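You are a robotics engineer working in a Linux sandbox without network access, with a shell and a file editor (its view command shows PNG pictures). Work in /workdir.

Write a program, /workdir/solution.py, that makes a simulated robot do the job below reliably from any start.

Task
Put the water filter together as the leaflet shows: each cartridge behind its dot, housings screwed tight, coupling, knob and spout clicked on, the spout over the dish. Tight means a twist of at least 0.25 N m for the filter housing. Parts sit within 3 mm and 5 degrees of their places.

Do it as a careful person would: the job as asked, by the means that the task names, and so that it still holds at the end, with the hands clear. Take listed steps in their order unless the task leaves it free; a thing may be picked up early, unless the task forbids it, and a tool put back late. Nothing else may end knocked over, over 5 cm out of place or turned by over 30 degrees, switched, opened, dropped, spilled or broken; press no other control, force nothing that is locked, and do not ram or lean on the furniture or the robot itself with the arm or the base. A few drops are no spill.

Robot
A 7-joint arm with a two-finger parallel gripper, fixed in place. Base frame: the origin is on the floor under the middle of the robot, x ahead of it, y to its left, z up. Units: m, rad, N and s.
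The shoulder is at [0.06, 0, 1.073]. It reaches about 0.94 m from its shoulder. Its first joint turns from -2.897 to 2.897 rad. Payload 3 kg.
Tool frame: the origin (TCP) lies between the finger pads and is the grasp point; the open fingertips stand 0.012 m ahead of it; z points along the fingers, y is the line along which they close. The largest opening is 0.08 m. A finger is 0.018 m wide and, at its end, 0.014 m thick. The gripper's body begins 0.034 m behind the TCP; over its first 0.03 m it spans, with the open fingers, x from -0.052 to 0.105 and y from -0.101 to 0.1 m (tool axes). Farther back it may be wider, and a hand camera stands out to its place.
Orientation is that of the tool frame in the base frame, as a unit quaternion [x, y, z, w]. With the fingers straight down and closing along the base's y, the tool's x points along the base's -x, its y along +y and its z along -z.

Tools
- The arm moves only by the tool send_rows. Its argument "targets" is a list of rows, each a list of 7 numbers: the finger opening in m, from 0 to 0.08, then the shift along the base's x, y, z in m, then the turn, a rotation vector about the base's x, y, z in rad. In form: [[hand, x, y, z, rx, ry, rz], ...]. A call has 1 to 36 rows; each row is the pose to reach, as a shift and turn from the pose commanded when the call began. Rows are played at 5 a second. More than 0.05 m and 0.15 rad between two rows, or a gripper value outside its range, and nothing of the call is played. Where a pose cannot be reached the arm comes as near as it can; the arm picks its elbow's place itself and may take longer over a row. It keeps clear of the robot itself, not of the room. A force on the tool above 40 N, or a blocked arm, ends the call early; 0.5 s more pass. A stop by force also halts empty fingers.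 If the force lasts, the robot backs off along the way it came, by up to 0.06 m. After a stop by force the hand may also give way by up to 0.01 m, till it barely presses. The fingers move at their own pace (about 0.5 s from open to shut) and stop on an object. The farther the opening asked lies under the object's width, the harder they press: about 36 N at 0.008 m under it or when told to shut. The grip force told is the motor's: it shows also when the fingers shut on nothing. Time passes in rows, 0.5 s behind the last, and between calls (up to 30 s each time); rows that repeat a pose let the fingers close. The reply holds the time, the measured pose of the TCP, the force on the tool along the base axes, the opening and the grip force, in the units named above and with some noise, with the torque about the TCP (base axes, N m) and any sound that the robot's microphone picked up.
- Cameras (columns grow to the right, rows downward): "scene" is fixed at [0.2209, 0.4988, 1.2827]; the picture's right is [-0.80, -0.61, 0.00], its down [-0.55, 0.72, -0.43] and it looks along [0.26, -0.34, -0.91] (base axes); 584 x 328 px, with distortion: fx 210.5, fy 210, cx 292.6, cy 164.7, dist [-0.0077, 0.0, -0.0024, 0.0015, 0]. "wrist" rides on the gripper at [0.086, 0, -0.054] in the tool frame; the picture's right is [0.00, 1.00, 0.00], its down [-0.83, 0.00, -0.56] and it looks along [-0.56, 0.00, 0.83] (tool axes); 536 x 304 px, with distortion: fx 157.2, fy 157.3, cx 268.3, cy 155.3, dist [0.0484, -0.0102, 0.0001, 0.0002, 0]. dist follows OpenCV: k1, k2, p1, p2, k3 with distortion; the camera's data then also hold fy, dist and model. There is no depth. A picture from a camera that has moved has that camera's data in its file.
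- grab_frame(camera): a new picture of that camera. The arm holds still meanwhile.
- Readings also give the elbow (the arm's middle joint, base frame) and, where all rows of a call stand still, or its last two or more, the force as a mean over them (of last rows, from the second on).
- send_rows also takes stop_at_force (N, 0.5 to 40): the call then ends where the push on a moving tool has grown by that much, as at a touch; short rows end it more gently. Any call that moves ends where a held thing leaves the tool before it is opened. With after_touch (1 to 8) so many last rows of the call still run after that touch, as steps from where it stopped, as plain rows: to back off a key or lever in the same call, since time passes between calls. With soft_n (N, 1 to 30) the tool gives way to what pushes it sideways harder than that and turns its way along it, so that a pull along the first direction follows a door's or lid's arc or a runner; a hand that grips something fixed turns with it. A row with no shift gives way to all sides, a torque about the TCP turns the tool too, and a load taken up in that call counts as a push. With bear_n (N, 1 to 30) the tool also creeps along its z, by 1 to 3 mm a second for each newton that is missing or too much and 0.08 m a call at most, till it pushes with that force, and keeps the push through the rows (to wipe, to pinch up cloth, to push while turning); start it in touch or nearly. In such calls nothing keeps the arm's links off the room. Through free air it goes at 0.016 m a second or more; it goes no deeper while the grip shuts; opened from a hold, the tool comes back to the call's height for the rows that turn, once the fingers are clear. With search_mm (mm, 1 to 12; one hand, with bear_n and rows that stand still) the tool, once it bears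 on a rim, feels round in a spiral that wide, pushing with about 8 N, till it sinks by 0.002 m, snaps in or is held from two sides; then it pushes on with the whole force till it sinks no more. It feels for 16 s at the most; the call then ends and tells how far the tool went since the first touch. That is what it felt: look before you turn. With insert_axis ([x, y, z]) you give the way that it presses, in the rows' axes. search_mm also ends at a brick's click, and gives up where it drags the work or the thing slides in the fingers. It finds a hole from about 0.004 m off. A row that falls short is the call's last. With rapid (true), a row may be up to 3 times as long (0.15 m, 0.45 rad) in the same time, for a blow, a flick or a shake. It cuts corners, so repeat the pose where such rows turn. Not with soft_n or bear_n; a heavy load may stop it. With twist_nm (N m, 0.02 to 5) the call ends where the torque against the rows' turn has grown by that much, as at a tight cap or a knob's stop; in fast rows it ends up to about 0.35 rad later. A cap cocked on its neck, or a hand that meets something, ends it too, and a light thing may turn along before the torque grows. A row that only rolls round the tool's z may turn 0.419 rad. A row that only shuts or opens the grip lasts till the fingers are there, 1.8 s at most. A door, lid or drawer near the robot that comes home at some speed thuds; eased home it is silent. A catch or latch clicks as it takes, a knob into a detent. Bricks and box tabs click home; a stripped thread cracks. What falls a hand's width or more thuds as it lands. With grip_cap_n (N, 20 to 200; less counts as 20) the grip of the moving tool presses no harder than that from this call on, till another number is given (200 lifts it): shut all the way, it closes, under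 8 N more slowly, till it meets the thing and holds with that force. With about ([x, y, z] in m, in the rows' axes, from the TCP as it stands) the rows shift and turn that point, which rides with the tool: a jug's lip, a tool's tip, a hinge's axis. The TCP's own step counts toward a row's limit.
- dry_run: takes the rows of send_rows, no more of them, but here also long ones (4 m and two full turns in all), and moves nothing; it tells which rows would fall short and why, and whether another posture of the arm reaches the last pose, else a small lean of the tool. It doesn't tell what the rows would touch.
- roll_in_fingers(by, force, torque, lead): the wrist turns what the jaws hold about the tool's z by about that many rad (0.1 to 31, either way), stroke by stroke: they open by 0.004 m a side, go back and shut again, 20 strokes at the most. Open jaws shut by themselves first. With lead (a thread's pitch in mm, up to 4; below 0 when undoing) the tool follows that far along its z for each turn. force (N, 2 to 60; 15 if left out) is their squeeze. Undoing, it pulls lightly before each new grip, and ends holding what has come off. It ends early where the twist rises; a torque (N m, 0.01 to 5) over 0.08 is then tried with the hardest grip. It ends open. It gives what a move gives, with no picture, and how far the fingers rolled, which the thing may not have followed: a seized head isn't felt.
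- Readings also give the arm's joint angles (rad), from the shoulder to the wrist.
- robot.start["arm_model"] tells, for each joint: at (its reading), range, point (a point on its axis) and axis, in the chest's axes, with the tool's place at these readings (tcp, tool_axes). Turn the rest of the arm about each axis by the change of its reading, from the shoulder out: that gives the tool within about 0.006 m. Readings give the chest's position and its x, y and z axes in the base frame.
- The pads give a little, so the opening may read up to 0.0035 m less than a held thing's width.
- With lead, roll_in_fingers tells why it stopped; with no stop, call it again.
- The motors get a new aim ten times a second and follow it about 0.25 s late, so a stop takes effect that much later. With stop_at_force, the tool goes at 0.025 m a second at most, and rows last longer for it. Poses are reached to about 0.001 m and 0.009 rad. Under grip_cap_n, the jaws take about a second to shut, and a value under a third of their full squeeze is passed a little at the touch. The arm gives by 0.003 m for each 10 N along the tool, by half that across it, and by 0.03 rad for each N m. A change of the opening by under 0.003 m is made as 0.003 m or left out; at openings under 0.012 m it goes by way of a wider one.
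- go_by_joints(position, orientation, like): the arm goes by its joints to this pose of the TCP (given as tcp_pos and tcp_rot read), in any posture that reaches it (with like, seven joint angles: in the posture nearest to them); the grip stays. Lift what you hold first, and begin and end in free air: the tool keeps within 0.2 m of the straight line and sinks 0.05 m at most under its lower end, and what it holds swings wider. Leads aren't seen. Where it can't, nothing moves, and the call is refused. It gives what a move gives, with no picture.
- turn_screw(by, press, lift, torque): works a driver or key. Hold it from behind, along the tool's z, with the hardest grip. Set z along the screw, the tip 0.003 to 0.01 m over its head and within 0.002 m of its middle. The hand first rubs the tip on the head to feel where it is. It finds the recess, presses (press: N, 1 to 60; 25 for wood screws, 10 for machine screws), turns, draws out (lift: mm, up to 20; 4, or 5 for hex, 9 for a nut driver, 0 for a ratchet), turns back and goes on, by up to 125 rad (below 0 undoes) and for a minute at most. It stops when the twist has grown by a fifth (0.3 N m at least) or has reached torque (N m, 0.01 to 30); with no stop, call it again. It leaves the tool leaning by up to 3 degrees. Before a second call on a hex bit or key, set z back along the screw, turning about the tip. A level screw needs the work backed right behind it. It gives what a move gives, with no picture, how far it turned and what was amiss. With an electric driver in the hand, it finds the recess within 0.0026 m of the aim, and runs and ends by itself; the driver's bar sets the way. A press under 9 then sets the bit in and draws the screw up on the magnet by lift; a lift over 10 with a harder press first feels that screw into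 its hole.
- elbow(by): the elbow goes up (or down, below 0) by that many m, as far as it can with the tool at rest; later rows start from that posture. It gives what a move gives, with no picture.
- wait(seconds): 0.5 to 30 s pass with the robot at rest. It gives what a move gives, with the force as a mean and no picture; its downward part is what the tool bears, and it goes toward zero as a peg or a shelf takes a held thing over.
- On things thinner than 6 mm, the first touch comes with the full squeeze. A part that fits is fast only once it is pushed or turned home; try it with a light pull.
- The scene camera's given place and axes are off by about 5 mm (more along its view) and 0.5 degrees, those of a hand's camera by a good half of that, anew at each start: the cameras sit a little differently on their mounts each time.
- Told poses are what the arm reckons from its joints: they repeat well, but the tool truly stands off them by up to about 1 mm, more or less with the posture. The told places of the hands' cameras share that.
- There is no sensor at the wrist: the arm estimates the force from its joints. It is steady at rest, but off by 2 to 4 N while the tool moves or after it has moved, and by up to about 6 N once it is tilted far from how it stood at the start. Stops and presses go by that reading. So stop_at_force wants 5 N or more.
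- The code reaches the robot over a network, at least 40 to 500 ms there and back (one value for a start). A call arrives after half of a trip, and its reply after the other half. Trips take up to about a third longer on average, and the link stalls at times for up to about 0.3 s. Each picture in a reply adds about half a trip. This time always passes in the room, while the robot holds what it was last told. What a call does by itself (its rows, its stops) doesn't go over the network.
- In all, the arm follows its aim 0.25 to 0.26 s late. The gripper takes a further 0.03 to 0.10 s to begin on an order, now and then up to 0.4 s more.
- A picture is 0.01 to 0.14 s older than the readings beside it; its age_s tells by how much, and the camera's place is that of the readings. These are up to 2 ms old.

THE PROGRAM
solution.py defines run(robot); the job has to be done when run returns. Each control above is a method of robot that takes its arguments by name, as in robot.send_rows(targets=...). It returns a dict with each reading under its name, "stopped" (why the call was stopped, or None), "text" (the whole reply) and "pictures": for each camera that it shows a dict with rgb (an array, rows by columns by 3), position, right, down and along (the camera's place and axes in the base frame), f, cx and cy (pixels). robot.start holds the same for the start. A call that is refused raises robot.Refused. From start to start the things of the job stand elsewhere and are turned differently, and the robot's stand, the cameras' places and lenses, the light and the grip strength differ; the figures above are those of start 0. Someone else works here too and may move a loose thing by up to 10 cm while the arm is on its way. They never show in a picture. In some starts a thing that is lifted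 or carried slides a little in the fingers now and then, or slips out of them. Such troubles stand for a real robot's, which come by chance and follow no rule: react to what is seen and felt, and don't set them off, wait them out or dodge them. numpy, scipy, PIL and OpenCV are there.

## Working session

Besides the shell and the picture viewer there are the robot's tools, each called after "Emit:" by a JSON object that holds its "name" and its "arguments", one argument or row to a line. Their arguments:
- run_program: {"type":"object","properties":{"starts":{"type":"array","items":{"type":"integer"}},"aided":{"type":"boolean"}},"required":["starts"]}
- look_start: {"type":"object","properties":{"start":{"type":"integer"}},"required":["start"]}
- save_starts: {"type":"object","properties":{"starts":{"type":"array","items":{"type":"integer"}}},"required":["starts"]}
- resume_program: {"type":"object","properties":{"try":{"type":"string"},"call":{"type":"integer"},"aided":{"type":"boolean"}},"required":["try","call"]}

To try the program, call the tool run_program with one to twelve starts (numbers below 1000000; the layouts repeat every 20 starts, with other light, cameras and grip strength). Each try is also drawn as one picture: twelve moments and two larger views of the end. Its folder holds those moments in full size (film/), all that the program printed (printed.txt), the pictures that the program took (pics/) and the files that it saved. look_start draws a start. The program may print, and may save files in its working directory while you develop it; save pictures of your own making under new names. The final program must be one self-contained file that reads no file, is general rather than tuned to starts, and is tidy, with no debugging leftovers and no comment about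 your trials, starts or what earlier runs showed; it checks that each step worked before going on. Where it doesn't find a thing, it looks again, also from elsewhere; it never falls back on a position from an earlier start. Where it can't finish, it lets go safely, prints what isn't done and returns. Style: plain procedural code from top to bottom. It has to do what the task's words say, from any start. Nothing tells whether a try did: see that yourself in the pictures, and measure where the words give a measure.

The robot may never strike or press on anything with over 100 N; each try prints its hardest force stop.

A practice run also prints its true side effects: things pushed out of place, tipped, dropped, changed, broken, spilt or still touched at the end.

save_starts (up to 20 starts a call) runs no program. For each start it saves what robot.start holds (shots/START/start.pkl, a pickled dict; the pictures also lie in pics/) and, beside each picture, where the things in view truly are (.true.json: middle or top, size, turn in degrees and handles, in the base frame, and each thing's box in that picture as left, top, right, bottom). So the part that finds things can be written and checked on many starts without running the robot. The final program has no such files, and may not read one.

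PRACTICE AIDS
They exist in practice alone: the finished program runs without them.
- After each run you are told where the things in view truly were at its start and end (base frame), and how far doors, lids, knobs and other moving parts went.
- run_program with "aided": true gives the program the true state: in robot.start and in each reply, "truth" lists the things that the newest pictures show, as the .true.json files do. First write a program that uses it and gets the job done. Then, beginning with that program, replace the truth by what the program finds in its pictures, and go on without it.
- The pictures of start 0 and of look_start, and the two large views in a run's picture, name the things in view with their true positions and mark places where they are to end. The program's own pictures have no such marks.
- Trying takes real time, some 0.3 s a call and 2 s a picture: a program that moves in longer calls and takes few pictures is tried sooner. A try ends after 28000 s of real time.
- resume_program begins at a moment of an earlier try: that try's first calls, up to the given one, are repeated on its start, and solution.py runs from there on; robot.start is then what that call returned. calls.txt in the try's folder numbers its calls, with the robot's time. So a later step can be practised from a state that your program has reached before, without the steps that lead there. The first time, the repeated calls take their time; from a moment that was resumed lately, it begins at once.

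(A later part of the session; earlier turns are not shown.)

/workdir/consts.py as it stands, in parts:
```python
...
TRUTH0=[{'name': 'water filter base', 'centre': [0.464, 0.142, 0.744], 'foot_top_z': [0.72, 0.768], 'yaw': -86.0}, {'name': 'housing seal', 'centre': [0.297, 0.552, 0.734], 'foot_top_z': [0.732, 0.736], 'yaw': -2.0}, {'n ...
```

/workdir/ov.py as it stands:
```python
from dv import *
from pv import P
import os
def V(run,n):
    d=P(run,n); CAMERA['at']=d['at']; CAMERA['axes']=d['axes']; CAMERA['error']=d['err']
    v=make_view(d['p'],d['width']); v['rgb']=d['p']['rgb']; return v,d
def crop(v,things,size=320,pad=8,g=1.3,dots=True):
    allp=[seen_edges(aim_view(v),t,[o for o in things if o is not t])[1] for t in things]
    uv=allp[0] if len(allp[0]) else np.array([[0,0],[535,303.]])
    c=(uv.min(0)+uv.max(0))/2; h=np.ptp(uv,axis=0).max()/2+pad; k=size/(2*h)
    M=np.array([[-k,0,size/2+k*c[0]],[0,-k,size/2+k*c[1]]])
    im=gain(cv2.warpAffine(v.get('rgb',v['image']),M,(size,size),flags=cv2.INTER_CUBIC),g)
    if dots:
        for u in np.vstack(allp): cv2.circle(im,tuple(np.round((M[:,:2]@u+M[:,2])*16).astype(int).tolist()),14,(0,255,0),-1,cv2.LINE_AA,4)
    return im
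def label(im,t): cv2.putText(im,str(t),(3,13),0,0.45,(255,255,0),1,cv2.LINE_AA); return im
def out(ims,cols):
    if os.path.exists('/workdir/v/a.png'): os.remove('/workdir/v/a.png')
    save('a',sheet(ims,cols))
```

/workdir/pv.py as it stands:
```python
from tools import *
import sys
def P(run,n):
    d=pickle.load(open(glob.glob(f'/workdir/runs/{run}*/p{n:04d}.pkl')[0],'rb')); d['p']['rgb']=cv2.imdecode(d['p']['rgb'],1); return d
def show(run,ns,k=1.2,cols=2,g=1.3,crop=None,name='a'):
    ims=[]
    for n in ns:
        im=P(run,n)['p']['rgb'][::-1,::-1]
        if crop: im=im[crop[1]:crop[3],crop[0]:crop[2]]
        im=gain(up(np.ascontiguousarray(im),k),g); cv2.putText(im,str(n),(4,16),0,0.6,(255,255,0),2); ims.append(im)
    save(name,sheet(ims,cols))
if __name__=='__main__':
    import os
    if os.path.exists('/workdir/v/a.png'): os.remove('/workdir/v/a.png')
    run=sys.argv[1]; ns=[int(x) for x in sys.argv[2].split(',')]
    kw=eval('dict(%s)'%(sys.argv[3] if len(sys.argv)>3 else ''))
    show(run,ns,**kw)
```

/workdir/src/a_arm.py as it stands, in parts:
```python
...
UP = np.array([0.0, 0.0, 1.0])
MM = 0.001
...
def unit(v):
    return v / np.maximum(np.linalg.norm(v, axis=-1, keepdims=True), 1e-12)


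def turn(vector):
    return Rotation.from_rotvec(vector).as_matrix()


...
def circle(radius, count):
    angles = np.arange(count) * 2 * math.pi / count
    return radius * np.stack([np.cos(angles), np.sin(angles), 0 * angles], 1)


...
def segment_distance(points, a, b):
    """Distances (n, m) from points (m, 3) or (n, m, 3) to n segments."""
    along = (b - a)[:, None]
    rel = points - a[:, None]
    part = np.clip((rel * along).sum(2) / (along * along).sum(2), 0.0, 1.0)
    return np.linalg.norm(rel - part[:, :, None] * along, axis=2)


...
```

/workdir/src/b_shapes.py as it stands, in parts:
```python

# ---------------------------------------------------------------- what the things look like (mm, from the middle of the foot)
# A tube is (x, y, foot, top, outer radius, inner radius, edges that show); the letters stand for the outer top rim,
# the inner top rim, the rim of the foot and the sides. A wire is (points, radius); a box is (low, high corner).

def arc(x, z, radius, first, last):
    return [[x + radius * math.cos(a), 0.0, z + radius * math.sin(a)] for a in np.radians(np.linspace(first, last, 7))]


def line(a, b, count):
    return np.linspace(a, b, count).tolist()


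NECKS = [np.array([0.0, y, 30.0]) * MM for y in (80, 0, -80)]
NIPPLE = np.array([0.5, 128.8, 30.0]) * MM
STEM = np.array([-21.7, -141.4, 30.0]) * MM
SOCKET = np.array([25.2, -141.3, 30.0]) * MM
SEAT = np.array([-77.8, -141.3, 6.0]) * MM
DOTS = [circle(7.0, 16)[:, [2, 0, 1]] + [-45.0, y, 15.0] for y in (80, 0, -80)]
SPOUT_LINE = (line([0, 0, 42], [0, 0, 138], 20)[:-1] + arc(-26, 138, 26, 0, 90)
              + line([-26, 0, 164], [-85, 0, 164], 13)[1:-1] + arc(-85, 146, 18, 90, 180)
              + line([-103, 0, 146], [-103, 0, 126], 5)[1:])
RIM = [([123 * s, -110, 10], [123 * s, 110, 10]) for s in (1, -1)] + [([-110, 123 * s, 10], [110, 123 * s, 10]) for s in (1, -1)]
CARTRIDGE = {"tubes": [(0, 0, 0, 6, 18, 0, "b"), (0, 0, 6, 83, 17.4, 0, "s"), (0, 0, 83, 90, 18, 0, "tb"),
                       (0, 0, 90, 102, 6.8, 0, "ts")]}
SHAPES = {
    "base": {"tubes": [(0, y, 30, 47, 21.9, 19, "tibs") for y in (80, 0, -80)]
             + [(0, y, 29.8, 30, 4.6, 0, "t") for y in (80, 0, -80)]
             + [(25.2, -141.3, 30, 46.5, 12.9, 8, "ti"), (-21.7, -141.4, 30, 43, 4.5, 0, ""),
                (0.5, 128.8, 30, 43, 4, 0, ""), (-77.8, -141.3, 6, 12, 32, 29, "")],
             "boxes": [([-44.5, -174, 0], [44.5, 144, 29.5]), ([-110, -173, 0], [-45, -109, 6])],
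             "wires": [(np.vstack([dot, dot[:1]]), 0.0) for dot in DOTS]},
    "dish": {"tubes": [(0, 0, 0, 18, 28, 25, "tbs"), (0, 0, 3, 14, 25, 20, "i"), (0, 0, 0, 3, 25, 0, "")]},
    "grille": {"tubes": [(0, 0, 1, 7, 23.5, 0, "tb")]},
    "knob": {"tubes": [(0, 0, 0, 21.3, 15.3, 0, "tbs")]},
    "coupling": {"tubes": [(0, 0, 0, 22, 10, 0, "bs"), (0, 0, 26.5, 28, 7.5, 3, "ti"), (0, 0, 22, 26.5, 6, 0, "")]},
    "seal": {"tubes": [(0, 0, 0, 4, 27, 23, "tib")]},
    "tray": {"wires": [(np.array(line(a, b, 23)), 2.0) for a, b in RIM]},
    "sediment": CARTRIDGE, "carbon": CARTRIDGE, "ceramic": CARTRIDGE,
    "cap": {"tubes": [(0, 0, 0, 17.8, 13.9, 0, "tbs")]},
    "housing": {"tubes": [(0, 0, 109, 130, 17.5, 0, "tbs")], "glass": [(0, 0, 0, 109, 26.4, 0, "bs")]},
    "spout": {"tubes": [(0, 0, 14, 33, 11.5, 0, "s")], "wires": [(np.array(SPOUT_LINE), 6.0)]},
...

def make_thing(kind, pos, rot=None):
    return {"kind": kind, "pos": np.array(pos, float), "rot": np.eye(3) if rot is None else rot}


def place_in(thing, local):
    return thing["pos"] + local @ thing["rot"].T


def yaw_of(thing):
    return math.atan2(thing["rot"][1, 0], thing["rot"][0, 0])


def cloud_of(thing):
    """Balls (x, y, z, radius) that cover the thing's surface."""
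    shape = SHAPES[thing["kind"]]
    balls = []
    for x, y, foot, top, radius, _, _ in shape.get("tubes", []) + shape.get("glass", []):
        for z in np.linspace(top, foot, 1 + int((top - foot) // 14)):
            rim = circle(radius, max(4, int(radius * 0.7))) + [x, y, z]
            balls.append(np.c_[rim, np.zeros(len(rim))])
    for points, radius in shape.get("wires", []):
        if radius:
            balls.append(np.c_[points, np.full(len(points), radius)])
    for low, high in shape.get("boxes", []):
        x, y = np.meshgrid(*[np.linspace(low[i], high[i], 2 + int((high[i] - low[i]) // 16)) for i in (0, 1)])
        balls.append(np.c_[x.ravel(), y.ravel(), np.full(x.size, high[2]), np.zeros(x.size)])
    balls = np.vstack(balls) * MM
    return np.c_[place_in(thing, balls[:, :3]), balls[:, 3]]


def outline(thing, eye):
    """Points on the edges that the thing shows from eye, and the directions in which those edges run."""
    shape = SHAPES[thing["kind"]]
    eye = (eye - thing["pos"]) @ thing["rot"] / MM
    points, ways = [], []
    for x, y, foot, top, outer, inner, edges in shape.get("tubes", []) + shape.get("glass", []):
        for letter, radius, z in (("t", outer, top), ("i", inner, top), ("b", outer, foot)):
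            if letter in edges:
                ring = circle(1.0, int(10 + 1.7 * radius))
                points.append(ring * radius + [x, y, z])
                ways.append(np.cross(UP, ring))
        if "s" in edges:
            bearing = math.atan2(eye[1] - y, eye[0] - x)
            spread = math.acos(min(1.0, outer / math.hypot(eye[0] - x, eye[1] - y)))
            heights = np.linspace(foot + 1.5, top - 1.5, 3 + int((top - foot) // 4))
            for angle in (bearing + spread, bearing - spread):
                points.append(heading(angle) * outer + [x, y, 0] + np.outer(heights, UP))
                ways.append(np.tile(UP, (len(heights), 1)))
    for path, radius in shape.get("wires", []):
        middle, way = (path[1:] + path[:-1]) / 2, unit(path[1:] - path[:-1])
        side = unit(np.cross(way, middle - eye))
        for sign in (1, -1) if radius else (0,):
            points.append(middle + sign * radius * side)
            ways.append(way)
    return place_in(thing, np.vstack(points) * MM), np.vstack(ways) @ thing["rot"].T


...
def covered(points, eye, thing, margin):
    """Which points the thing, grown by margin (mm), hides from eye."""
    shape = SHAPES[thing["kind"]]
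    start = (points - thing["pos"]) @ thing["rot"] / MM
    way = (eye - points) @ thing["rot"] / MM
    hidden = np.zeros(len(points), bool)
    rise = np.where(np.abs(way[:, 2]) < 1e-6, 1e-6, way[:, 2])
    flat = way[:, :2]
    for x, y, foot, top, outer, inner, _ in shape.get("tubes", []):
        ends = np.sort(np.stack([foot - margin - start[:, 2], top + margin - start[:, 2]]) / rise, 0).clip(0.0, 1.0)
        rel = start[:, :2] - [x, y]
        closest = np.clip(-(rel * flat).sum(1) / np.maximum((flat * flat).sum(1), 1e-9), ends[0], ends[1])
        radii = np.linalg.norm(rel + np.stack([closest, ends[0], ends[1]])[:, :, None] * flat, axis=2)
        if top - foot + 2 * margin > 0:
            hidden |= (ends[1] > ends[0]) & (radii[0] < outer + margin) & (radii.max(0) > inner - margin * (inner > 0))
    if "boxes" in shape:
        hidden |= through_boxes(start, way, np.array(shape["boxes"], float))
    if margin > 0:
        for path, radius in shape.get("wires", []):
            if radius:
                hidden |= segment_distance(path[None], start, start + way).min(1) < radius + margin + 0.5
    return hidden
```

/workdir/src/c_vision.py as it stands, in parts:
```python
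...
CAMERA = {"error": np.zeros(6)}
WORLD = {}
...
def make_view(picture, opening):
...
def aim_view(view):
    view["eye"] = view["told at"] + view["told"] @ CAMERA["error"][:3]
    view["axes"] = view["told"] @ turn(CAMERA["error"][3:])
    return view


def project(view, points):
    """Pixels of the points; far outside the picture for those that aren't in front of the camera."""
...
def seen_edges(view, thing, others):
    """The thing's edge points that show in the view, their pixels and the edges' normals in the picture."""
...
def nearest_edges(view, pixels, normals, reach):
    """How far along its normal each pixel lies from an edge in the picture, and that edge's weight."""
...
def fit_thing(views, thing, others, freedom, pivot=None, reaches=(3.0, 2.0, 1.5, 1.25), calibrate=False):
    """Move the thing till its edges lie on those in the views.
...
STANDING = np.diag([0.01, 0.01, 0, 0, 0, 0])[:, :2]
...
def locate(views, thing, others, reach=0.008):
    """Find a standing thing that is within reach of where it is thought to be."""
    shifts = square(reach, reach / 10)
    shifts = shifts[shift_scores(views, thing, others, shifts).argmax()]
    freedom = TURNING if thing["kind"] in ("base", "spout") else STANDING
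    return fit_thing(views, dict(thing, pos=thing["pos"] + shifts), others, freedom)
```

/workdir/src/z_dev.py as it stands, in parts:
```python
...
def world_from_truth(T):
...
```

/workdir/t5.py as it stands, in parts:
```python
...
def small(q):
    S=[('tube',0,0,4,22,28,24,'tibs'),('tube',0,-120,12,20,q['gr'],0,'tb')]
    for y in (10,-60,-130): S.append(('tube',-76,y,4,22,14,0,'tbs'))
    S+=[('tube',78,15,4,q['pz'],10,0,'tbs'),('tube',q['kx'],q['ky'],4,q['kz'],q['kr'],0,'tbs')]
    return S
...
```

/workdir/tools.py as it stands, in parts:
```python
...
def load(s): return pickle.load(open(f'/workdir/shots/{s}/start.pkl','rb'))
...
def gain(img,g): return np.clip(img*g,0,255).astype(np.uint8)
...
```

View /workdir/v/a.png

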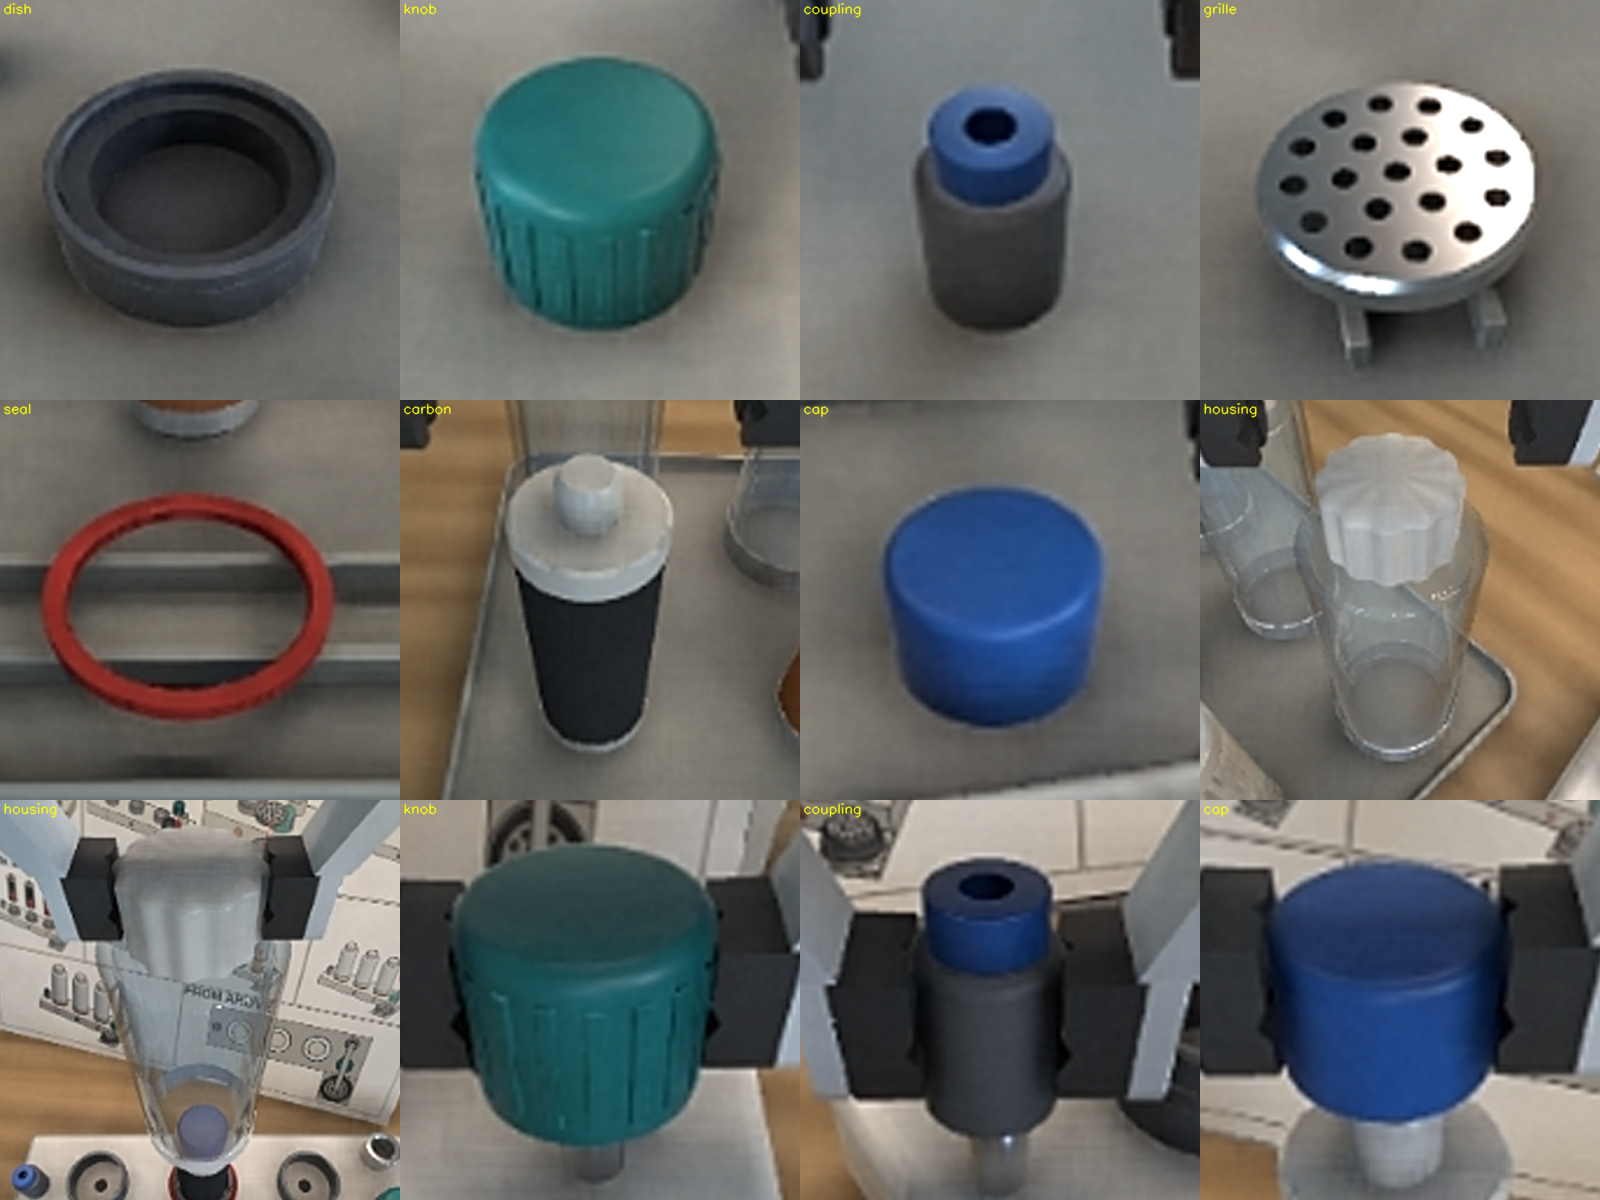

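```bash
cd /workdir; python - <<'E'
s=open('src/b_shapes.py').read()
s=s.replace('''    for x, y, foot, top, outer, inner, edges in shape.get("tubes", []) + shape.get("glass", []):
        for letter, radius, z in (("t", outer, top), ("i", inner, top), ("b", outer, foot)):
            if letter in edges:
                ring = circle(1.0, int(10 + 1.7 * radius))
                points.append(ring * radius + [x, y, z])
                ways.append(np.cross(UP, ring))
''','''    for x, y, foot, top, outer, inner, fillet, edges in shape.get("tubes", []) + shape.get("glass", []):
        for letter, radius, z, rounding in (("t", outer, top, fillet), ("i", inner, top, 0), ("b", outer, foot, 0)):
            if letter in edges:
                ring = circle(1.0, int(10 + 1.7 * radius))
                way = np.cross(UP, ring)
                rim = ring * (radius - rounding) + [x, y, z - rounding]
                normal = unit(np.cross(way, rim - eye))
                normal *= np.sign((normal * (ring + UP)).sum(1, keepdims=True))
                shows = (rounding == 0) | ((normal[:, 2] > -0.05) & ((normal * ring).sum(1) > -0.05))
                points.append((rim + rounding * normal)[shows])
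                ways.append(way[shows])
''')
s=s.replace("heights = np.linspace(foot + 1.5, top - 1.5, 3 + int((top - foot) // 4))","heights = np.linspace(foot + 1.5, top - fillet - 1.0, 3 + int((top - foot) // 4))")
s=s.replace("for x, y, foot, top, radius, _, _ in shape","for x, y, foot, top, radius, *_ in shape")
s=s.replace('''    for x, y, foot, top, outer, inner, _ in shape.get("tubes", []):
''','''    for x, y, foot, top, outer, inner, fillet, _ in shape.get("tubes", []):
        top -= fillet * (margin < 0)
''')
import re
s=re.sub(r', ("[tibs]*")\)',r', 0, \1)',s)
open('src/b_shapes.py','w').write(s)
E
cat > bundle.py <<'E'
from ov import *
import tools
def bundle(items, shapes, prm, fixed, reaches=(3,2,1.5,1.25,1.25), prior=0.3):
    prm=dict(prm); free=[k for k in prm if k not in fixed]; p0=dict(prm)
    class Rec(dict):
        def __getitem__(s,k): s.used.add(k); return dict.__getitem__(s,k)
    def apply(q,kind): SHAPES[kind]=shapes[kind](q); CAMERA['error']=np.r_[np.array([q['c0'],q['c1'],q['c2']])*MM,np.array([q['c3'],q['c4'],q['c5']])/200]
    for reach in reaches:
        obs=[]; tags=[]
        for k in shapes: apply(prm,k)
        for v,kind,pose,others in items:
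            r=Rec(prm); r.used=set(); apply(r,kind); t=pose(r); aim_view(v); eye=v['eye'].copy()
            pts,ways=outline(t,eye); p2,px,nn=seen_edges(v,t,others)
            if len(p2)<5: continue
            off,w=nearest_edges(v,px,nn,reach); J=np.zeros((len(px),len(free)))
            for k in r.used-set(fixed):
                q=dict(prm); q[k]+=1e-3; apply(q,kind); aim_view(v); p3=outline(pose(q),v['eye'])[0]
                D=np.abs(p2[:,None]-p3[None]).sum(2); idx=D.argmin(1); ok=D.min(1)<2e-5
                J[:,free.index(k)]=ok*((project(v,p3[idx])-px)*nn).sum(1)/1e-3
            apply(prm,kind); aim_view(v); obs.append((J,off,w)); tags+=[kind]*len(w)
        J=np.vstack([o[0] for o in obs]); off=np.concatenate([o[1] for o in obs]); w=np.concatenate([o[2] for o in obs]); st=np.zeros(len(free)); gone=np.array([prm[k]-p0[k] for k in free])
        for _ in range(8):
            tr=w/(1+((off-J@st)/(0.35*reach))**2)**1.5
            st=np.linalg.solve(J.T@(J*tr[:,None])+prior*np.eye(len(free)),J.T@(tr*off)-prior*gone)
        for k,s in zip(free,st): prm[k]+=s
    for k in shapes: apply(prm,k)
    r=off-J@st; tags=np.array(tags)
    print({k:(int((tags==k).sum()),round(float(((abs(r)<.7)&(w>.1))[tags==k].mean()),2)) for k in shapes})
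    return prm
def oldview(f):
    d=pickle.load(open(f,'rb')); p=d if 'rgb' in d else d['p']; v=make_view(p,0.08); v['rgb']=p['rgb']; return v
E
cat > t7.py <<'E'
from bundle import *
v,d=V('006',5); W0=d['world']; 
stat=[oldview(f) for f in sorted(glob.glob('runs/005_start0/s*small.pkl'))]
big=[oldview(f) for f in sorted(glob.glob('runs/004_start0/s*big.pkl'))]
bas=[oldview(f) for f in sorted(glob.glob('runs/004_start0/s*base*.pkl'))]
prm=dict(c0=-1.1,c1=-1.8,c2=5.7,c3=-1.0,c4=1.0,c5=0.3)
items=[]
def add(name,views,tag='',w=W0,z=None):
    t=w[name]; kx,ky,ka=name+tag+'.x',name+tag+'.y',name+tag+'.a'; prm.setdefault(kx,0.); prm.setdefault(ky,0.)
    if t['kind']=='base': prm.setdefault(ka,0.)
    def pose(q): return make_thing(t['kind'],t['pos']+np.array([q[kx],q[ky],0])*MM,turn(UP*(q[ka]/150 if t['kind']=='base' else 0))@t['rot'])
    for v in views:
        if np.linalg.norm(v['eye']-t['pos'])<0.3: items.append((v,t['kind'],pose,[o for k,o in w.items() if k!=name]))
W0={k:dict(t) for k,t in W0.items()}
exec(open('consts.py').read()); WORLD.clear(); exec(open('src/z_dev.py').read().split('NAMES =')[0]+'NAMES ='+open('src/z_dev.py').read().split('NAMES =')[1]); world_from_truth(TRUTH0); W0=dict(WORLD)
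W0['base']['pos']=np.array([0.4963,0.1588,0.72]); W0['base']['rot']=turn(UP*math.radians(3.65))
g=lambda r,*ns:[V(r,n)[0] for n in ns]
add('dish',stat+g('006',5),w=W0); add('knob',stat+g('006',30),w=W0); add('coupling',stat+g('006',61),w=W0); add('grille',stat+g('006',92),w=W0)
for k in ('cap 1','cap 2'): add(k,stat,w=W0)
add('cap 3',stat+g('016',26),w=W0)
for k in ('seal 1','seal 3','sediment','ceramic','housing 1','housing 2'): add(k,big,w=W0)
add('seal 2',big+g('006',116),w=W0); add('carbon',big+g('006',139)+g('016',4),w=W0); add('housing 3',big+g('016',55)+g('017',13),w=W0)
add('base',bas,w=W0)
prm.update(dr=28,dh=18,df=0.8,di=20,dl=14,db=27.5,dbz=1,kr=16,kh=24,kf=2.5,kb=15.8,cr=14,ch=18,cf=1.5,cb=13.8,
 ur=10,ub=9.8,ut=7.5,uh=28,ui=3,uz=22,gr=24,gh=8,gf=1.5,gb=23.5,gz=1,sr=27,si=23,sh=4,sb=27,
 ar=18,ab=17.4,a1=6,a2=83,a3=90,ap=6.8,ah=102,af=2,a0=18,hr=17.5,h1=113,h2=133,hf=2,hg=26.4,hb=26.4,hz=0.,
 nr=21.9,ni=19,nh=47,nb=21.9,n0=4.6,sp=80,ox=25.2,oy=-141.3,oo=12.9,oi=8,oh=46.5,ex=-77.8,ey=-141.3,eo=32,ei=29,eh=12,px=-45,pz=15,pr=7,tx=-21.7,ty=-141.4,tr=4.5,ix=.5,iy=128.8,ir=4)
def cart(q): return {"tubes":[(0,0,0,q['a1'],q['a0'],0,0,'b'),(0,0,q['a1'],q['a2'],q['ab'],0,0,'sb'),(0,0,q['a2'],q['a3'],q['ar'],0,0,'tb'),(0,0,q['a3'],q['ah'],q['ap'],0,q['af'],'ts')]}
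shapes={'dish':lambda q:{"tubes":[(0,0,2,q['dh'],q['dr'],25,q['df'],'ts'),(0,0,3,q['dl'],25,q['di'],0,'i'),(0,0,q['dbz'],3,q['db'],0,0,'b')]},
'knob':lambda q:{"tubes":[(0,0,2,q['kh'],q['kr'],0,q['kf'],'ts'),(0,0,0,2,q['kb'],0,0,'b')]},
'cap':lambda q:{"tubes":[(0,0,2,q['ch'],q['cr'],0,q['cf'],'ts'),(0,0,0,2,q['cb'],0,0,'b')]},
'coupling':lambda q:{"tubes":[(0,0,2,21,q['ur'],0,1,'s'),(0,0,0,2,q['ub'],0,0,'b'),(0,0,q['uz'],q['uh'],q['ut'],q['ui'],0,'tib')]},
'grille':lambda q:{"tubes":[(0,0,3,q['gh'],q['gr'],0,q['gf'],'t'),(0,0,q['gz'],3,q['gb'],0,0,'b'),(0,0,7.9,8,2.0,0,0,'t')]},
'seal':lambda q:{"tubes":[(0,0,0,q['sh'],q['sr'],q['si'],0.3,'tb'),(0,0,0,q['sh'],q['si']+.01,q['si'],0,'i')]},
'sediment':cart,'carbon':cart,'ceramic':cart,
'housing':lambda q:{"tubes":[(0,0,q['h1'],q['h2'],q['hr'],0,q['hf'],'tbs')],"glass":[(0,0,3,105,q['hg'],0,0,'s'),(0,0,q['hz'],3,q['hb'],0,0,'b')]},
'base':lambda q:{"tubes":[(0,k*q['sp'],30,q['nh'],q['nr'],q['ni'],0,'tibs') for k in (1,0,-1)]+[(0,k*q['sp'],29.8,30,q['n0'],0,0,'t') for k in (1,0,-1)]
  +[(q['ox'],q['oy'],30,q['oh'],q['oo'],q['oi'],0,'ti'),(q['tx'],q['ty'],30,43,q['tr'],0,0,'s'),(q['ix'],q['iy'],30,43,q['ir'],0,0,'s'),(q['ex'],q['ey'],6,q['eh'],q['eo'],q['ei'],0,'ti')],
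  "boxes":[([-44.5,-174,0],[44.5,144,29.5]),([-110,-173,0],[-45,-109,6])],
  "wires":[(np.vstack([dd,dd[:1]]),0.) for dd in [circle(q['pr'],16)[:,[2,0,1]]+[q['px'],k*q['sp'],q['pz']] for k in (1,0,-1)]]}}
fixed=['dr','dh','kr','kh','cr','ch','gr','gh','sh','ah','h2','dbz','gz','hz','sp','ur']
p=bundle(items,shapes,prm,fixed)
print({k:round(float(x),2) for k,x in p.items() if k not in fixed})
pickle.dump(p,open('bundle.pkl','wb'))
ims=[]
for kind in ('dish','knob','coupling','grille','seal','carbon','cap','housing'):
    v,_,pose,o=min((i for i in items if i[1]==kind),key=lambda i:np.linalg.norm(i[0]['eye']-i[2](p)['pos'])); ims.append(crop(v,[pose(p)],size=380))
out(ims,4)
E
time python t7.py
```

```text
{'dish': (397, 0.84), 'knob': (154, 0.86), 'cap': (221, 0.93), 'coupling': (309, 0.83), 'grille': (211, 0.73), 'seal': (830, 0.66), 'sediment': (388, 0.68), 'carbon': (584, 0.74), 'ceramic': (289, 0.85), 'housing': (1091, 0.55), 'base': (3974, 0.71)}
{'c0': -1.82, 'c1': -1.76, 'c2': 5.95, 'c3': -1.79, 'c4': 1.07, 'c5': 0.4, 'dish.x': 0.66, 'dish.y': 0.94, 'knob.x': 0.8, 'knob.y': 0.96, 'coupling.x': 0.71, 'coupling.y': 0.6, 'grille.x': 0.57, 'grille.y': 1.06, 'cap 1.x': -0.64, 'cap 1.y': 0.45, 'cap 2.x': -0.8, 'cap 2.y': 0.3, 'cap 3.x': -0.1, 'cap 3.y': 0.38, 'seal 1.x': 1.55, 'seal 1.y': -1.28, 'seal 3.x': -1.71, 'seal 3.y': 1.67, 'sediment.x': -1.05, 'sediment.y': 1.55, 'ceramic.x': -1.37, 'ceramic.y': 1.52, 'housing 1.x': -0.61, 'housing 1.y': 0.11, 'housing 2.x': -1.01, 'housing 2.y': 1.36, 'seal 2.x': -1.79, 'seal 2.y': 1.37, 'carbon.x': -0.63, 'carbon.y': 1.61, 'housing 3.x': -0.07, 'housing 3.y': 1.92, 'base.x': -1.01, 'base.y': 0.25, 'base.a': 0.8, 'df': 3.2, 'di': 19.45, 'dl': 14.24, 'db': 27.11, 'kf': 2.28, 'kb': 15.75, 'cf': 2.25, 'cb': 13.75, 'ub': 9.89, 'ut':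 7.29, 'uh': 27.79, 'ui': 3.07, 'uz': 22.01, 'gf': 1.36, 'gb': 23.87, 'sr': 26.8, 'si': 22.84, 'sb': 27.0, 'ar': 17.79, 'ab': 17.49, 'a1': 7.43, 'a2': 83.43, 'a3': 90.64, 'ap': 5.39, 'af': -0.95, 'a0': 16.69, 'hr': 17.61, 'h1': 113.51, 'hf': 3.66, 'hg': 26.27, 'hb': 26.57, 'nr': 22.03, 'ni': 18.99, 'nh': 46.93, 'nb': 21.9, 'n0': 4.84, 'ox': 24.99, 'oy': -141.23, 'oo': 13.16, 'oi': 8.26, 'oh': 46.78, 'ex': -78.12, 'ey': -141.34, 'eo': 31.9, 'ei': 28.61, 'eh': 13.13, 'px': -45.34, 'pz': 15.91, 'pr': 7.36, 'tx': -21.74, 'ty': -141.92, 'tr': 4.91, 'ix': 2.48, 'iy': 129.6, 'ir': 2.88}
real	0m24.337s
user	0m23.567s
sys	0m1.203s
```

View /workdir/v/a.png

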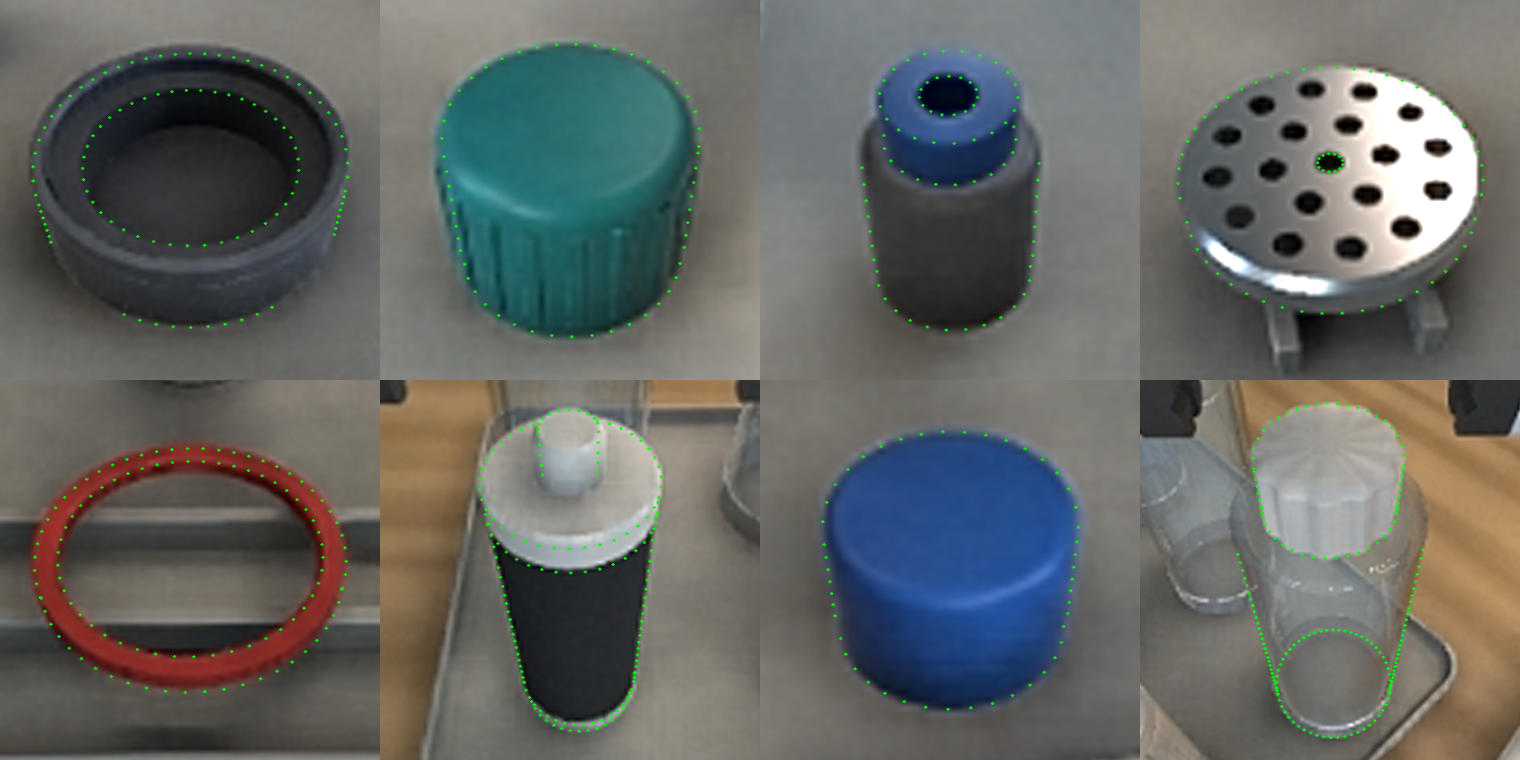

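```bash
cd /workdir; python - <<'E'
s=open('t7.py').read()
s=s.replace('''    for v in views:
        if np.linalg.norm(v['eye']-t['pos'])<0.3: items.append((v,t['kind'],pose,[o for k,o in w.items() if k!=name]))''','''    for v in views:
        if np.linalg.norm(v['eye']-t['pos'])<0.3:
            ks=['_%s%s'%(hash(v['told at'].tobytes()),a) for a in 'xyz']; [prm.setdefault(k,0.) for k in ks]
            def pv_(q,ks=ks): th=pose(q); th['pos']=th['pos']+np.array([q[k] for k in ks])*MM*[.3,.3,.15]; return th
            items.append((v,t['kind'],pv_,[o for k,o in w.items() if k!=name]))''')
s=s.replace("if k not in fixed})","if k not in fixed and k[0]!='_' and '.' not in k}); print('view offs',np.std(np.array([x for k,x in p.items() if k[0]=='_']).reshape(-1,3)*[.3,.3,.15],0))")
s=s.replace("'ur']","'ur','df','af']").replace("p=bundle(items,shapes,prm,fixed)","p=bundle(items,shapes,prm,fixed,reaches=(3,3,2,2,1.5,1.25,1.25),prior=0.5)")
open('t7.py','w').write(s)
E
python t7.py
```

```text
Traceback (most recent call last):
  File "/workdir/t7.py", line 45, in <module>
    p=bundle(items,shapes,prm,fixed,reaches=(3,3,2,2,1.5,1.25,1.25),prior=0.5)
  File "/workdir/bundle.py", line 10, in bundle
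    for k in shapes: apply(prm,k)
                     ~~~~~^^^^^^^
  File "/workdir/bundle.py", line 7, in apply
    def apply(q,kind): SHAPES[kind]=shapes[kind](q); CAMERA['error']=np.r_[np.array([q['c0'],q['c1'],q['c2']])*MM,np.array([q['c3'],q['c4'],q['c5']])/200]
                                    ~~~~~~~~~~~~^^^
  File "/workdir/t7.py", line 35, in <lambda>
    'coupling':lambda q:{"tubes":[(0,0,2,21,q['ur','df','af'],0,1,'s'),(0,0,0,2,q['ub'],0,0,'b'),(0,0,q['uz'],q['uh'],q['ut'],q['ui'],0,'tib')]},
                                            ~^^^^^^^^^^^^^^^^
KeyError: ('ur', 'df', 'af')
```

View /workdir/v/a.png

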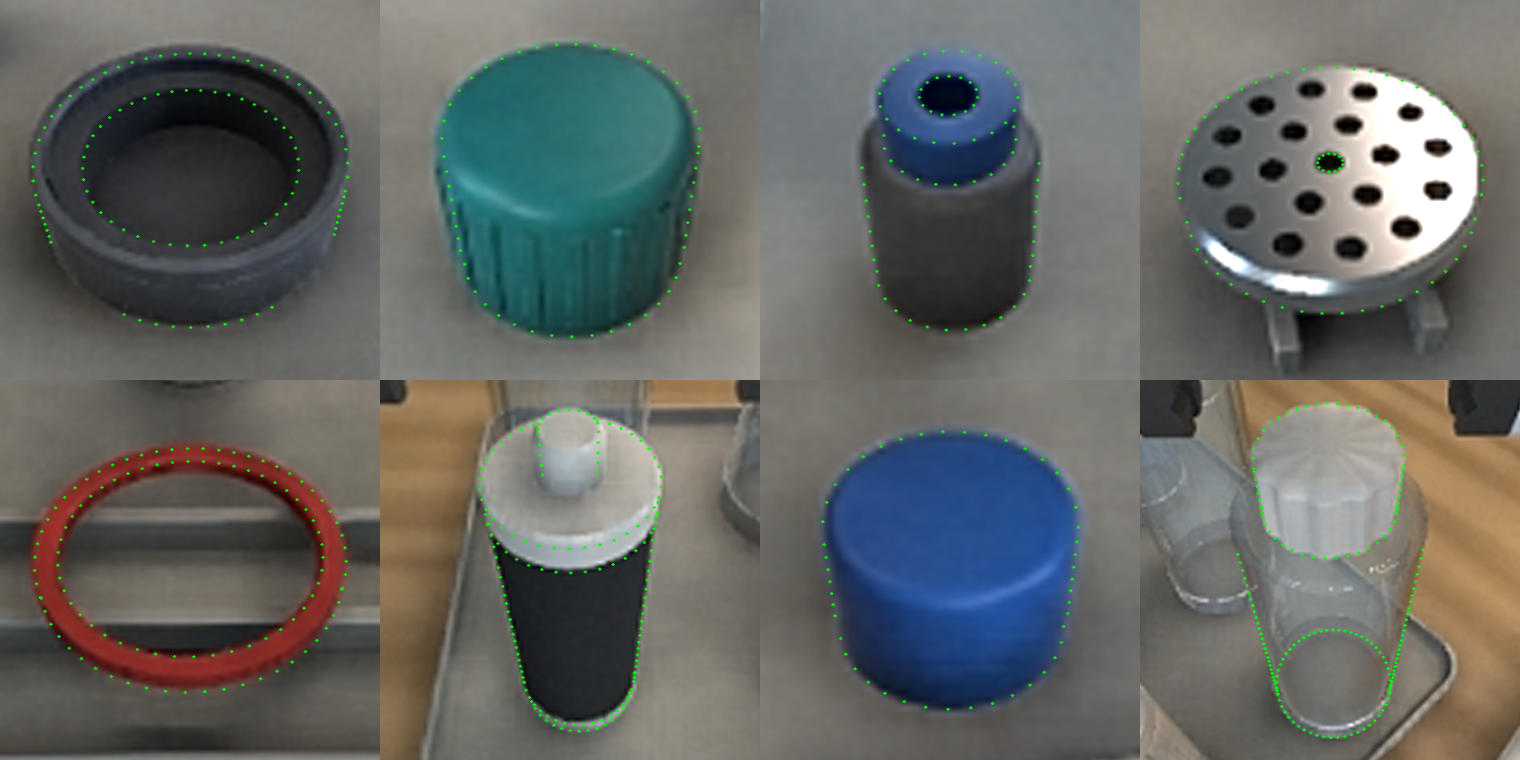

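```bash
cd /workdir; sed -i "s/q\['ur','df','af'\]/q['ur']/" t7.py; python t7.py
```

```text
{'dish': (408, 0.85), 'knob': (154, 0.87), 'cap': (219, 0.93), 'coupling': (309, 0.84), 'grille': (209, 0.76), 'seal': (831, 0.7), 'sediment': (386, 0.7), 'carbon': (579, 0.85), 'ceramic': (296, 0.89), 'housing': (1086, 0.63), 'base': (3959, 0.73)}
{'c0': -1.96, 'c1': -1.64, 'c2': 5.95, 'c3': -1.65, 'c4': 0.94, 'c5': 0.48, 'di': 19.68, 'dl': 13.97, 'db': 27.42, 'kf': 2.29, 'kb': 15.72, 'cf': 2.09, 'cb': 13.7, 'ub': 9.85, 'ut': 7.29, 'uh': 27.79, 'ui': 3.0, 'uz': 22.1, 'gf': 1.38, 'gb': 23.81, 'sr': 26.86, 'si': 22.88, 'sb': 27.0, 'ar': 17.83, 'ab': 17.54, 'a1': 7.51, 'a2': 83.6, 'a3': 90.75, 'ap': 6.92, 'a0': 16.09, 'hr': 17.6, 'h1': 113.71, 'hf': 3.51, 'hg': 26.32, 'hb': 26.46, 'nr': 21.95, 'ni': 18.92, 'nh': 47.03, 'nb': 21.9, 'n0': 4.85, 'ox': 24.94, 'oy': -141.02, 'oo': 13.2, 'oi': 8.14, 'oh': 46.94, 'ex': -78.09, 'ey': -141.15, 'eo': 31.92, 'ei': 28.53, 'eh': 13.42, 'px': -45.25, 'pz': 16.04, 'pr': 7.46, 'tx': -21.86, 'ty': -141.26, 'tr': 4.92, 'ix': 2.24, 'iy': 128.55, 'ir': 2.35}
view offs [0.24092266 0.16548077 0.09640577]
```

```bash
cd /workdir; python - <<'E'
s=open('src/b_shapes.py').read()
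a=s.index('# ------'); b=s.index('def make_thing')
s=s[:a]+'''# ---------------------------------------------------------------- what the things look like (mm, from the middle of the foot)
# A tube is (x, y, foot, top, outer radius, inner radius, rounding of the top, edges that show); the letters stand for
# the outer top rim, the inner top rim, the rim of the foot and the sides. A wire is (points, radius); a box is
# (low corner, high corner).

def path(corners, step):
    """Points about step apart along the straight lines between the corners."""
    corners = np.array(corners, float)
    legs = [np.linspace(a, b, 2 + int(np.linalg.norm(b - a) / step))[:-1] for a, b in zip(corners, corners[1:])]
    return np.vstack(legs + [corners[-1]])


def loop(points):
    return np.vstack([points, points[:1]])


NECKS = [np.array([0.0, y, 30.0]) * MM for y in (80, 0, -80)]
NIPPLE = np.array([0.0, 128.6, 30.0]) * MM
STEM = np.array([-21.9, -141.2, 30.0]) * MM
SOCKET = np.array([25.0, -141.1, 30.0]) * MM
SEAT = np.array([-78.0, -141.2, 8.0]) * MM
DOTS = [circle(7.4, 16)[:, [2, 0, 1]] + [-45.3, y, 16.0] for y in (80, 0, -80)]
SPOUT_BENDS = [[0, 0, 44], [0, 0, 141], [-9.3, 0, 159], [-27, 0, 167.6], [-86.5, 0, 167.6], [-99.6, 0, 160],
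               [-104, 0, 148], [-104, 0, 130]]
TRAY_RIMS = [[[123 * s, -110, 10], [123 * s, 110, 10]] for s in (1, -1)] + [[[-110, 123 * s, 10], [110, 123 * s, 10]] for s in (1, -1)]
CARTRIDGE = {"tubes": [(0, 0, 0, 7.5, 17.5, 0, 0, "b"), (0, 0, 7.5, 83.5, 17.5, 0, 0, "bs"),
                       (0, 0, 83.5, 90.7, 17.8, 0, 0, "tb"), (0, 0, 90.7, 102, 6.9, 0, 2, "ts")]}
SHAPES = {
    "base": {"tubes": [(0, y, 30, 47, 21.95, 18.95, 0, "tibs") for y in (80, 0, -80)]
             + [(0, y, 29.8, 30, 4.85, 0, 0, "t") for y in (80, 0, -80)]
             + [(25, -141.1, 30, 47, 13.1, 8.1, 0, "ti"), (-21.9, -141.2, 30, 43, 4.9, 0, 0, ""),
                (0, 128.6, 30, 43, 4, 0, 0, ""), (-78, -141.2, 8, 13.4, 31.9, 28.6, 0, "")],
             "boxes": [([-44.5, -174, 0], [44.5, 144, 29.5]), ([-110, -173, 0], [-45, -109, 7.5])],
             "wires": [(loop(dot), 0.0) for dot in DOTS]},
    "dish": {"tubes": [(0, 0, 2, 18, 28, 25, 0.8, "ts"), (0, 0, 3, 14, 25, 19.7, 0, "i"), (0, 0, 1, 3, 27.4, 0, 0, "b")]},
    "grille": {"tubes": [(0, 0, 3, 8, 24, 0, 1.4, "t"), (0, 0, 1, 3, 23.8, 0, 0, "b"), (0, 0, 7.9, 8, 2, 0, 0, "t")]},
    "knob": {"tubes": [(0, 0, 2, 24, 16, 0, 2.3, "ts"), (0, 0, 0, 2, 15.7, 0, 0, "b")]},
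    "coupling": {"tubes": [(0, 0, 0, 21.5, 9.9, 0, 1, "bs"), (0, 0, 22.1, 27.8, 7.3, 3, 0, "tib")]},
    "seal": {"tubes": [(0, 0, 0, 4, 26.9, 22.9, 0.3, "tib")]},
    "sediment": CARTRIDGE, "carbon": CARTRIDGE, "ceramic": CARTRIDGE,
    "cap": {"tubes": [(0, 0, 2, 18, 14, 0, 2.1, "ts"), (0, 0, 0, 2, 13.7, 0, 0, "b")]},
    "housing": {"tubes": [(0, 0, 113.7, 133, 17.6, 0, 3.5, "tbs")], "glass": [(0, 0, 0, 107, 26.4, 0, 0, "bs")]},
    "spout": {"tubes": [(0, 0, 0, 16, 7.5, 0, 0, "b"), (0, 0, 16, 38, 12, 0, 3, "bs"), (0, 0, 42, 43, 6.3, 0, 0, "b")],
              "wires": [(path(SPOUT_BENDS, 5), 6.0)]},
    "tray": {"wires": [(path(rim, 10), 2.0) for rim in TRAY_RIMS]},
}


'''+s[b:]
s=s.replace("for path, radius in","for line, radius in").replace("(path[1:] + path[:-1]) / 2, unit(path[1:] - path[:-1])","(line[1:] + line[:-1]) / 2, unit(line[1:] - line[:-1])").replace("segment_distance(path[None]","segment_distance(line[None]")
open('src/b_shapes.py','w').write(s)
E
cat > t8.py <<'E'
from bundle import *
E0=np.r_[np.array([-1.96,-1.64,5.95])*MM,np.array([-1.65,.94,.48])/200]
for run,n in (('006',23),('006',54),('006',85),('006',110),('006',125),('006',148),('006',156),('016',13),('016',35),('017',22),('017',3),('017',29),('020',22),('021',5)):
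    v,d=V(run,n); CAMERA['error']=E0; aim_view(v); w=d['world']; o=''
    b,sh=locate([v],w['base'],[t for k,t in w.items() if k!='base'],0.004)
    for k,l in (('dish',SEAT),('grille',SEAT+.014*UP),('knob',STEM),('coupling',NIPPLE)):
        t=make_thing(k,place_in(b,l))
        if k in w and np.linalg.norm(w[k]['pos']-t['pos'])<0.01:
            oth=[b]+[x for kk,x in w.items() if kk not in(k,'base')]
            if len(seen_edges(v,t,oth)[0])>20:
                t2,s2=fit_thing([v],t,oth,STANDING); o+=' %s %s %.2f'%(k,np.round((t2['pos']-t['pos'])@b['rot']*1e3,1)[:2],s2)
    print(run,n,np.round(b['pos'][:2]*1e3,1),'%.2f %.2f'%(np.degrees(yaw_of(b)),sh),o)
# spout collar
prm=dict(c0=-1.96,c1=-1.64,c2=5.95,c3=-1.65,c4=.94,c5=.48,z0=0,r0=7.5,z1=16,r1=12,z2=38,f=3,z3=42,r3=6.3,x=.4,y=.5,a=0,rx=0,ry=-8)
shapes={'spout':lambda q:{"tubes":[(0,0,q['z0'],16,q['r0'],0,0,'b'),(0,0,q['z1'],q['z2'],q['r1'],0,q['f'],'bst'),(0,0,q['z3'],q['z3']+1,q['r3'],0,0,'b')],"wires":[(path(SPOUT_BENDS,5),6.)]}}
items=[]
holder=None
for n in (4,7,10,13):
    v,d=V('020',n); sp=d['world']['spout']; SHAPES['holder']={'tubes':[(0,0,0,15,13,0,0,'')]}
    items.append((v,'spout',lambda q,sp=sp:make_thing('spout',sp['pos']+np.array([q['x'],q['y'],0])*MM,turn(UP*(yaw_of(sp)+q['a']/100))@turn([q['rx']/100,q['ry']/100,0])),[make_thing('holder',sp['pos'])]))
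prm.update(hx=3.6,hy=0,hrx=2,hry=-2.4,ha=0,hz=0)
for run,n in (('020',24),('021',1),('021',5)):
    v,d=V(run,n); CAMERA['error']=E0
    def pose(q,v=v):
        R=v['tool']@np.diag([1,-1,-1.])@turn(np.array([q['hrx'],q['hry'],q['ha']])/100); return make_thing('spout',v['tcp']+v['tool']@np.array([-q['hx'],q['hy'],q['hz']])*MM-R[:,2]*.145,R)
    items.append((v,'spout',pose,[]))
p=bundle(items,shapes,prm,['c0','c1','c2','c3','c4','c5','z0','hz','f'],reaches=(4,3,3,2,2,1.5,1.25),prior=0.2)
print({k:round(float(x),2) for k,x in p.items()})
ims=[]
for v,_,pose,o in items[1:]:
    t=pose(p); aim_view(v); c=project(v,place_in(t,0.025*UP)); k=6; size=330
    M=np.array([[-k,0,size/2+k*c[0]],[0,-k,size/2+k*c[1]]]); im=gain(cv2.warpAffine(v['rgb'],M,(size,size),flags=cv2.INTER_CUBIC),1.3)
    for u in seen_edges(v,t,o)[1]: cv2.circle(im,tuple(np.round(M[:,:2]@u+M[:,2]).astype(int).tolist()),1,(0,255,0),-1)
    ims.append(im)
ims+=[crop(i[0],[i[2](p)],size=330) for i in items[-2:]]
out(ims,4)
E
python t8.py
```

```text
006 23 [496.2 159.9] 4.11 0.74  dish [-1.2 -1.1] 0.82
006 54 [495.6 159.3] 4.26 0.70  dish [-1.3 -0.2] 0.82 knob [-1.1 -0.3] 0.69
006 85 [497. 157.] 3.52 0.66  knob [-0.6 -1.1] 0.87 coupling [-0.1  0.4] 0.23
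006 110 [496.6 158.4] 3.99 0.69  dish [-0.7  0.1] 0.84 grille [-0.8  0.7] 0.96 knob [-0.9 -0.1] 0.85
006 125 [496.4 158.1] 3.56 0.70  knob [-0.2  0.1] 0.77 coupling [0.2 2.1] 0.89
006 148 [496.6 158.2] 3.56 0.61  dish [ 0.3 -0.1] 0.79 grille [0.4 0.4] 0.66 knob [-0.   0.4] 0.85 coupling [0.3 1.8] 0.96
006 156 [496.4 158.3] 3.63 0.67  dish [ 0.2 -0. ] 0.83 grille [0.2 0.6] 0.65 knob [-0.2  0.3] 0.89 coupling [0.4 1.6] 0.97
016 13 [496.5 158. ] 3.62 0.63  dish [0.3 0.1] 0.79 grille [0.3 0.6] 0.76 knob [-0.1  0.3] 0.89 coupling [0.4 1.8] 0.99
016 35 [496.5 157.8] 3.62 0.72  dish [0.2 0.1] 0.91 grille [0.3 0.6] 0.60 knob [-0.2  0.6] 0.91 coupling [0.3 1.8] 0.99
017 22 [496.9 157.5] 3.51 0.61  dish [0.7 0.3] 0.80 grille [ 0.9 -2. ] 0.74 knob [0.  0.4] 0.94 coupling [0.1 1.5] 0.86
017 3 [496.4 158. ] 3.57 0.70  dish [ 0.3 -0.2] 0.91 grille [0.4 0.4] 0.68 knob [-0.1  0.2] 0.85 coupling [0.2 1.8] 0.97
017 29 [496.5 157.9] 3.53 0.63  dish [0.6 0. ] 0.91 grille [ 0.9 -1.7] 0.64 knob [0.  0.3] 0.94 coupling [0.2 1.8] 0.97
020 22 [495.7 159.5] 3.24 0.78  dish [0.1 0.8] 0.76 grille [ 1.4 -0.6] 0.74 knob [-0.2 -0.3] 0.96
021 5 [495.3 159.4] 3.48 0.58  dish [4.5 1.4] 0.57 grille [-3.   0.3] 0.53 knob [ 0.8 -0.4] 0.60 coupling [-0.   2.1] 0.87
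{'spout': (910, 0.71)}
{'c0': -1.96, 'c1': -1.64, 'c2': 5.95, 'c3': -1.65, 'c4': 0.94, 'c5': 0.48, 'z0': 0.0, 'r0': 6.33, 'z1': 16.06, 'r1': 11.94, 'z2': 36.08, 'f': 3.0, 'z3': 42.43, 'r3': 7.95, 'x': 0.34, 'y': 0.52, 'a': 0.32, 'rx': -0.11, 'ry': -7.18, 'hx': 2.91, 'hy': 0.75, 'hrx': -0.2, 'hry': -2.51, 'ha': -0.03, 'hz': 0.0}
```

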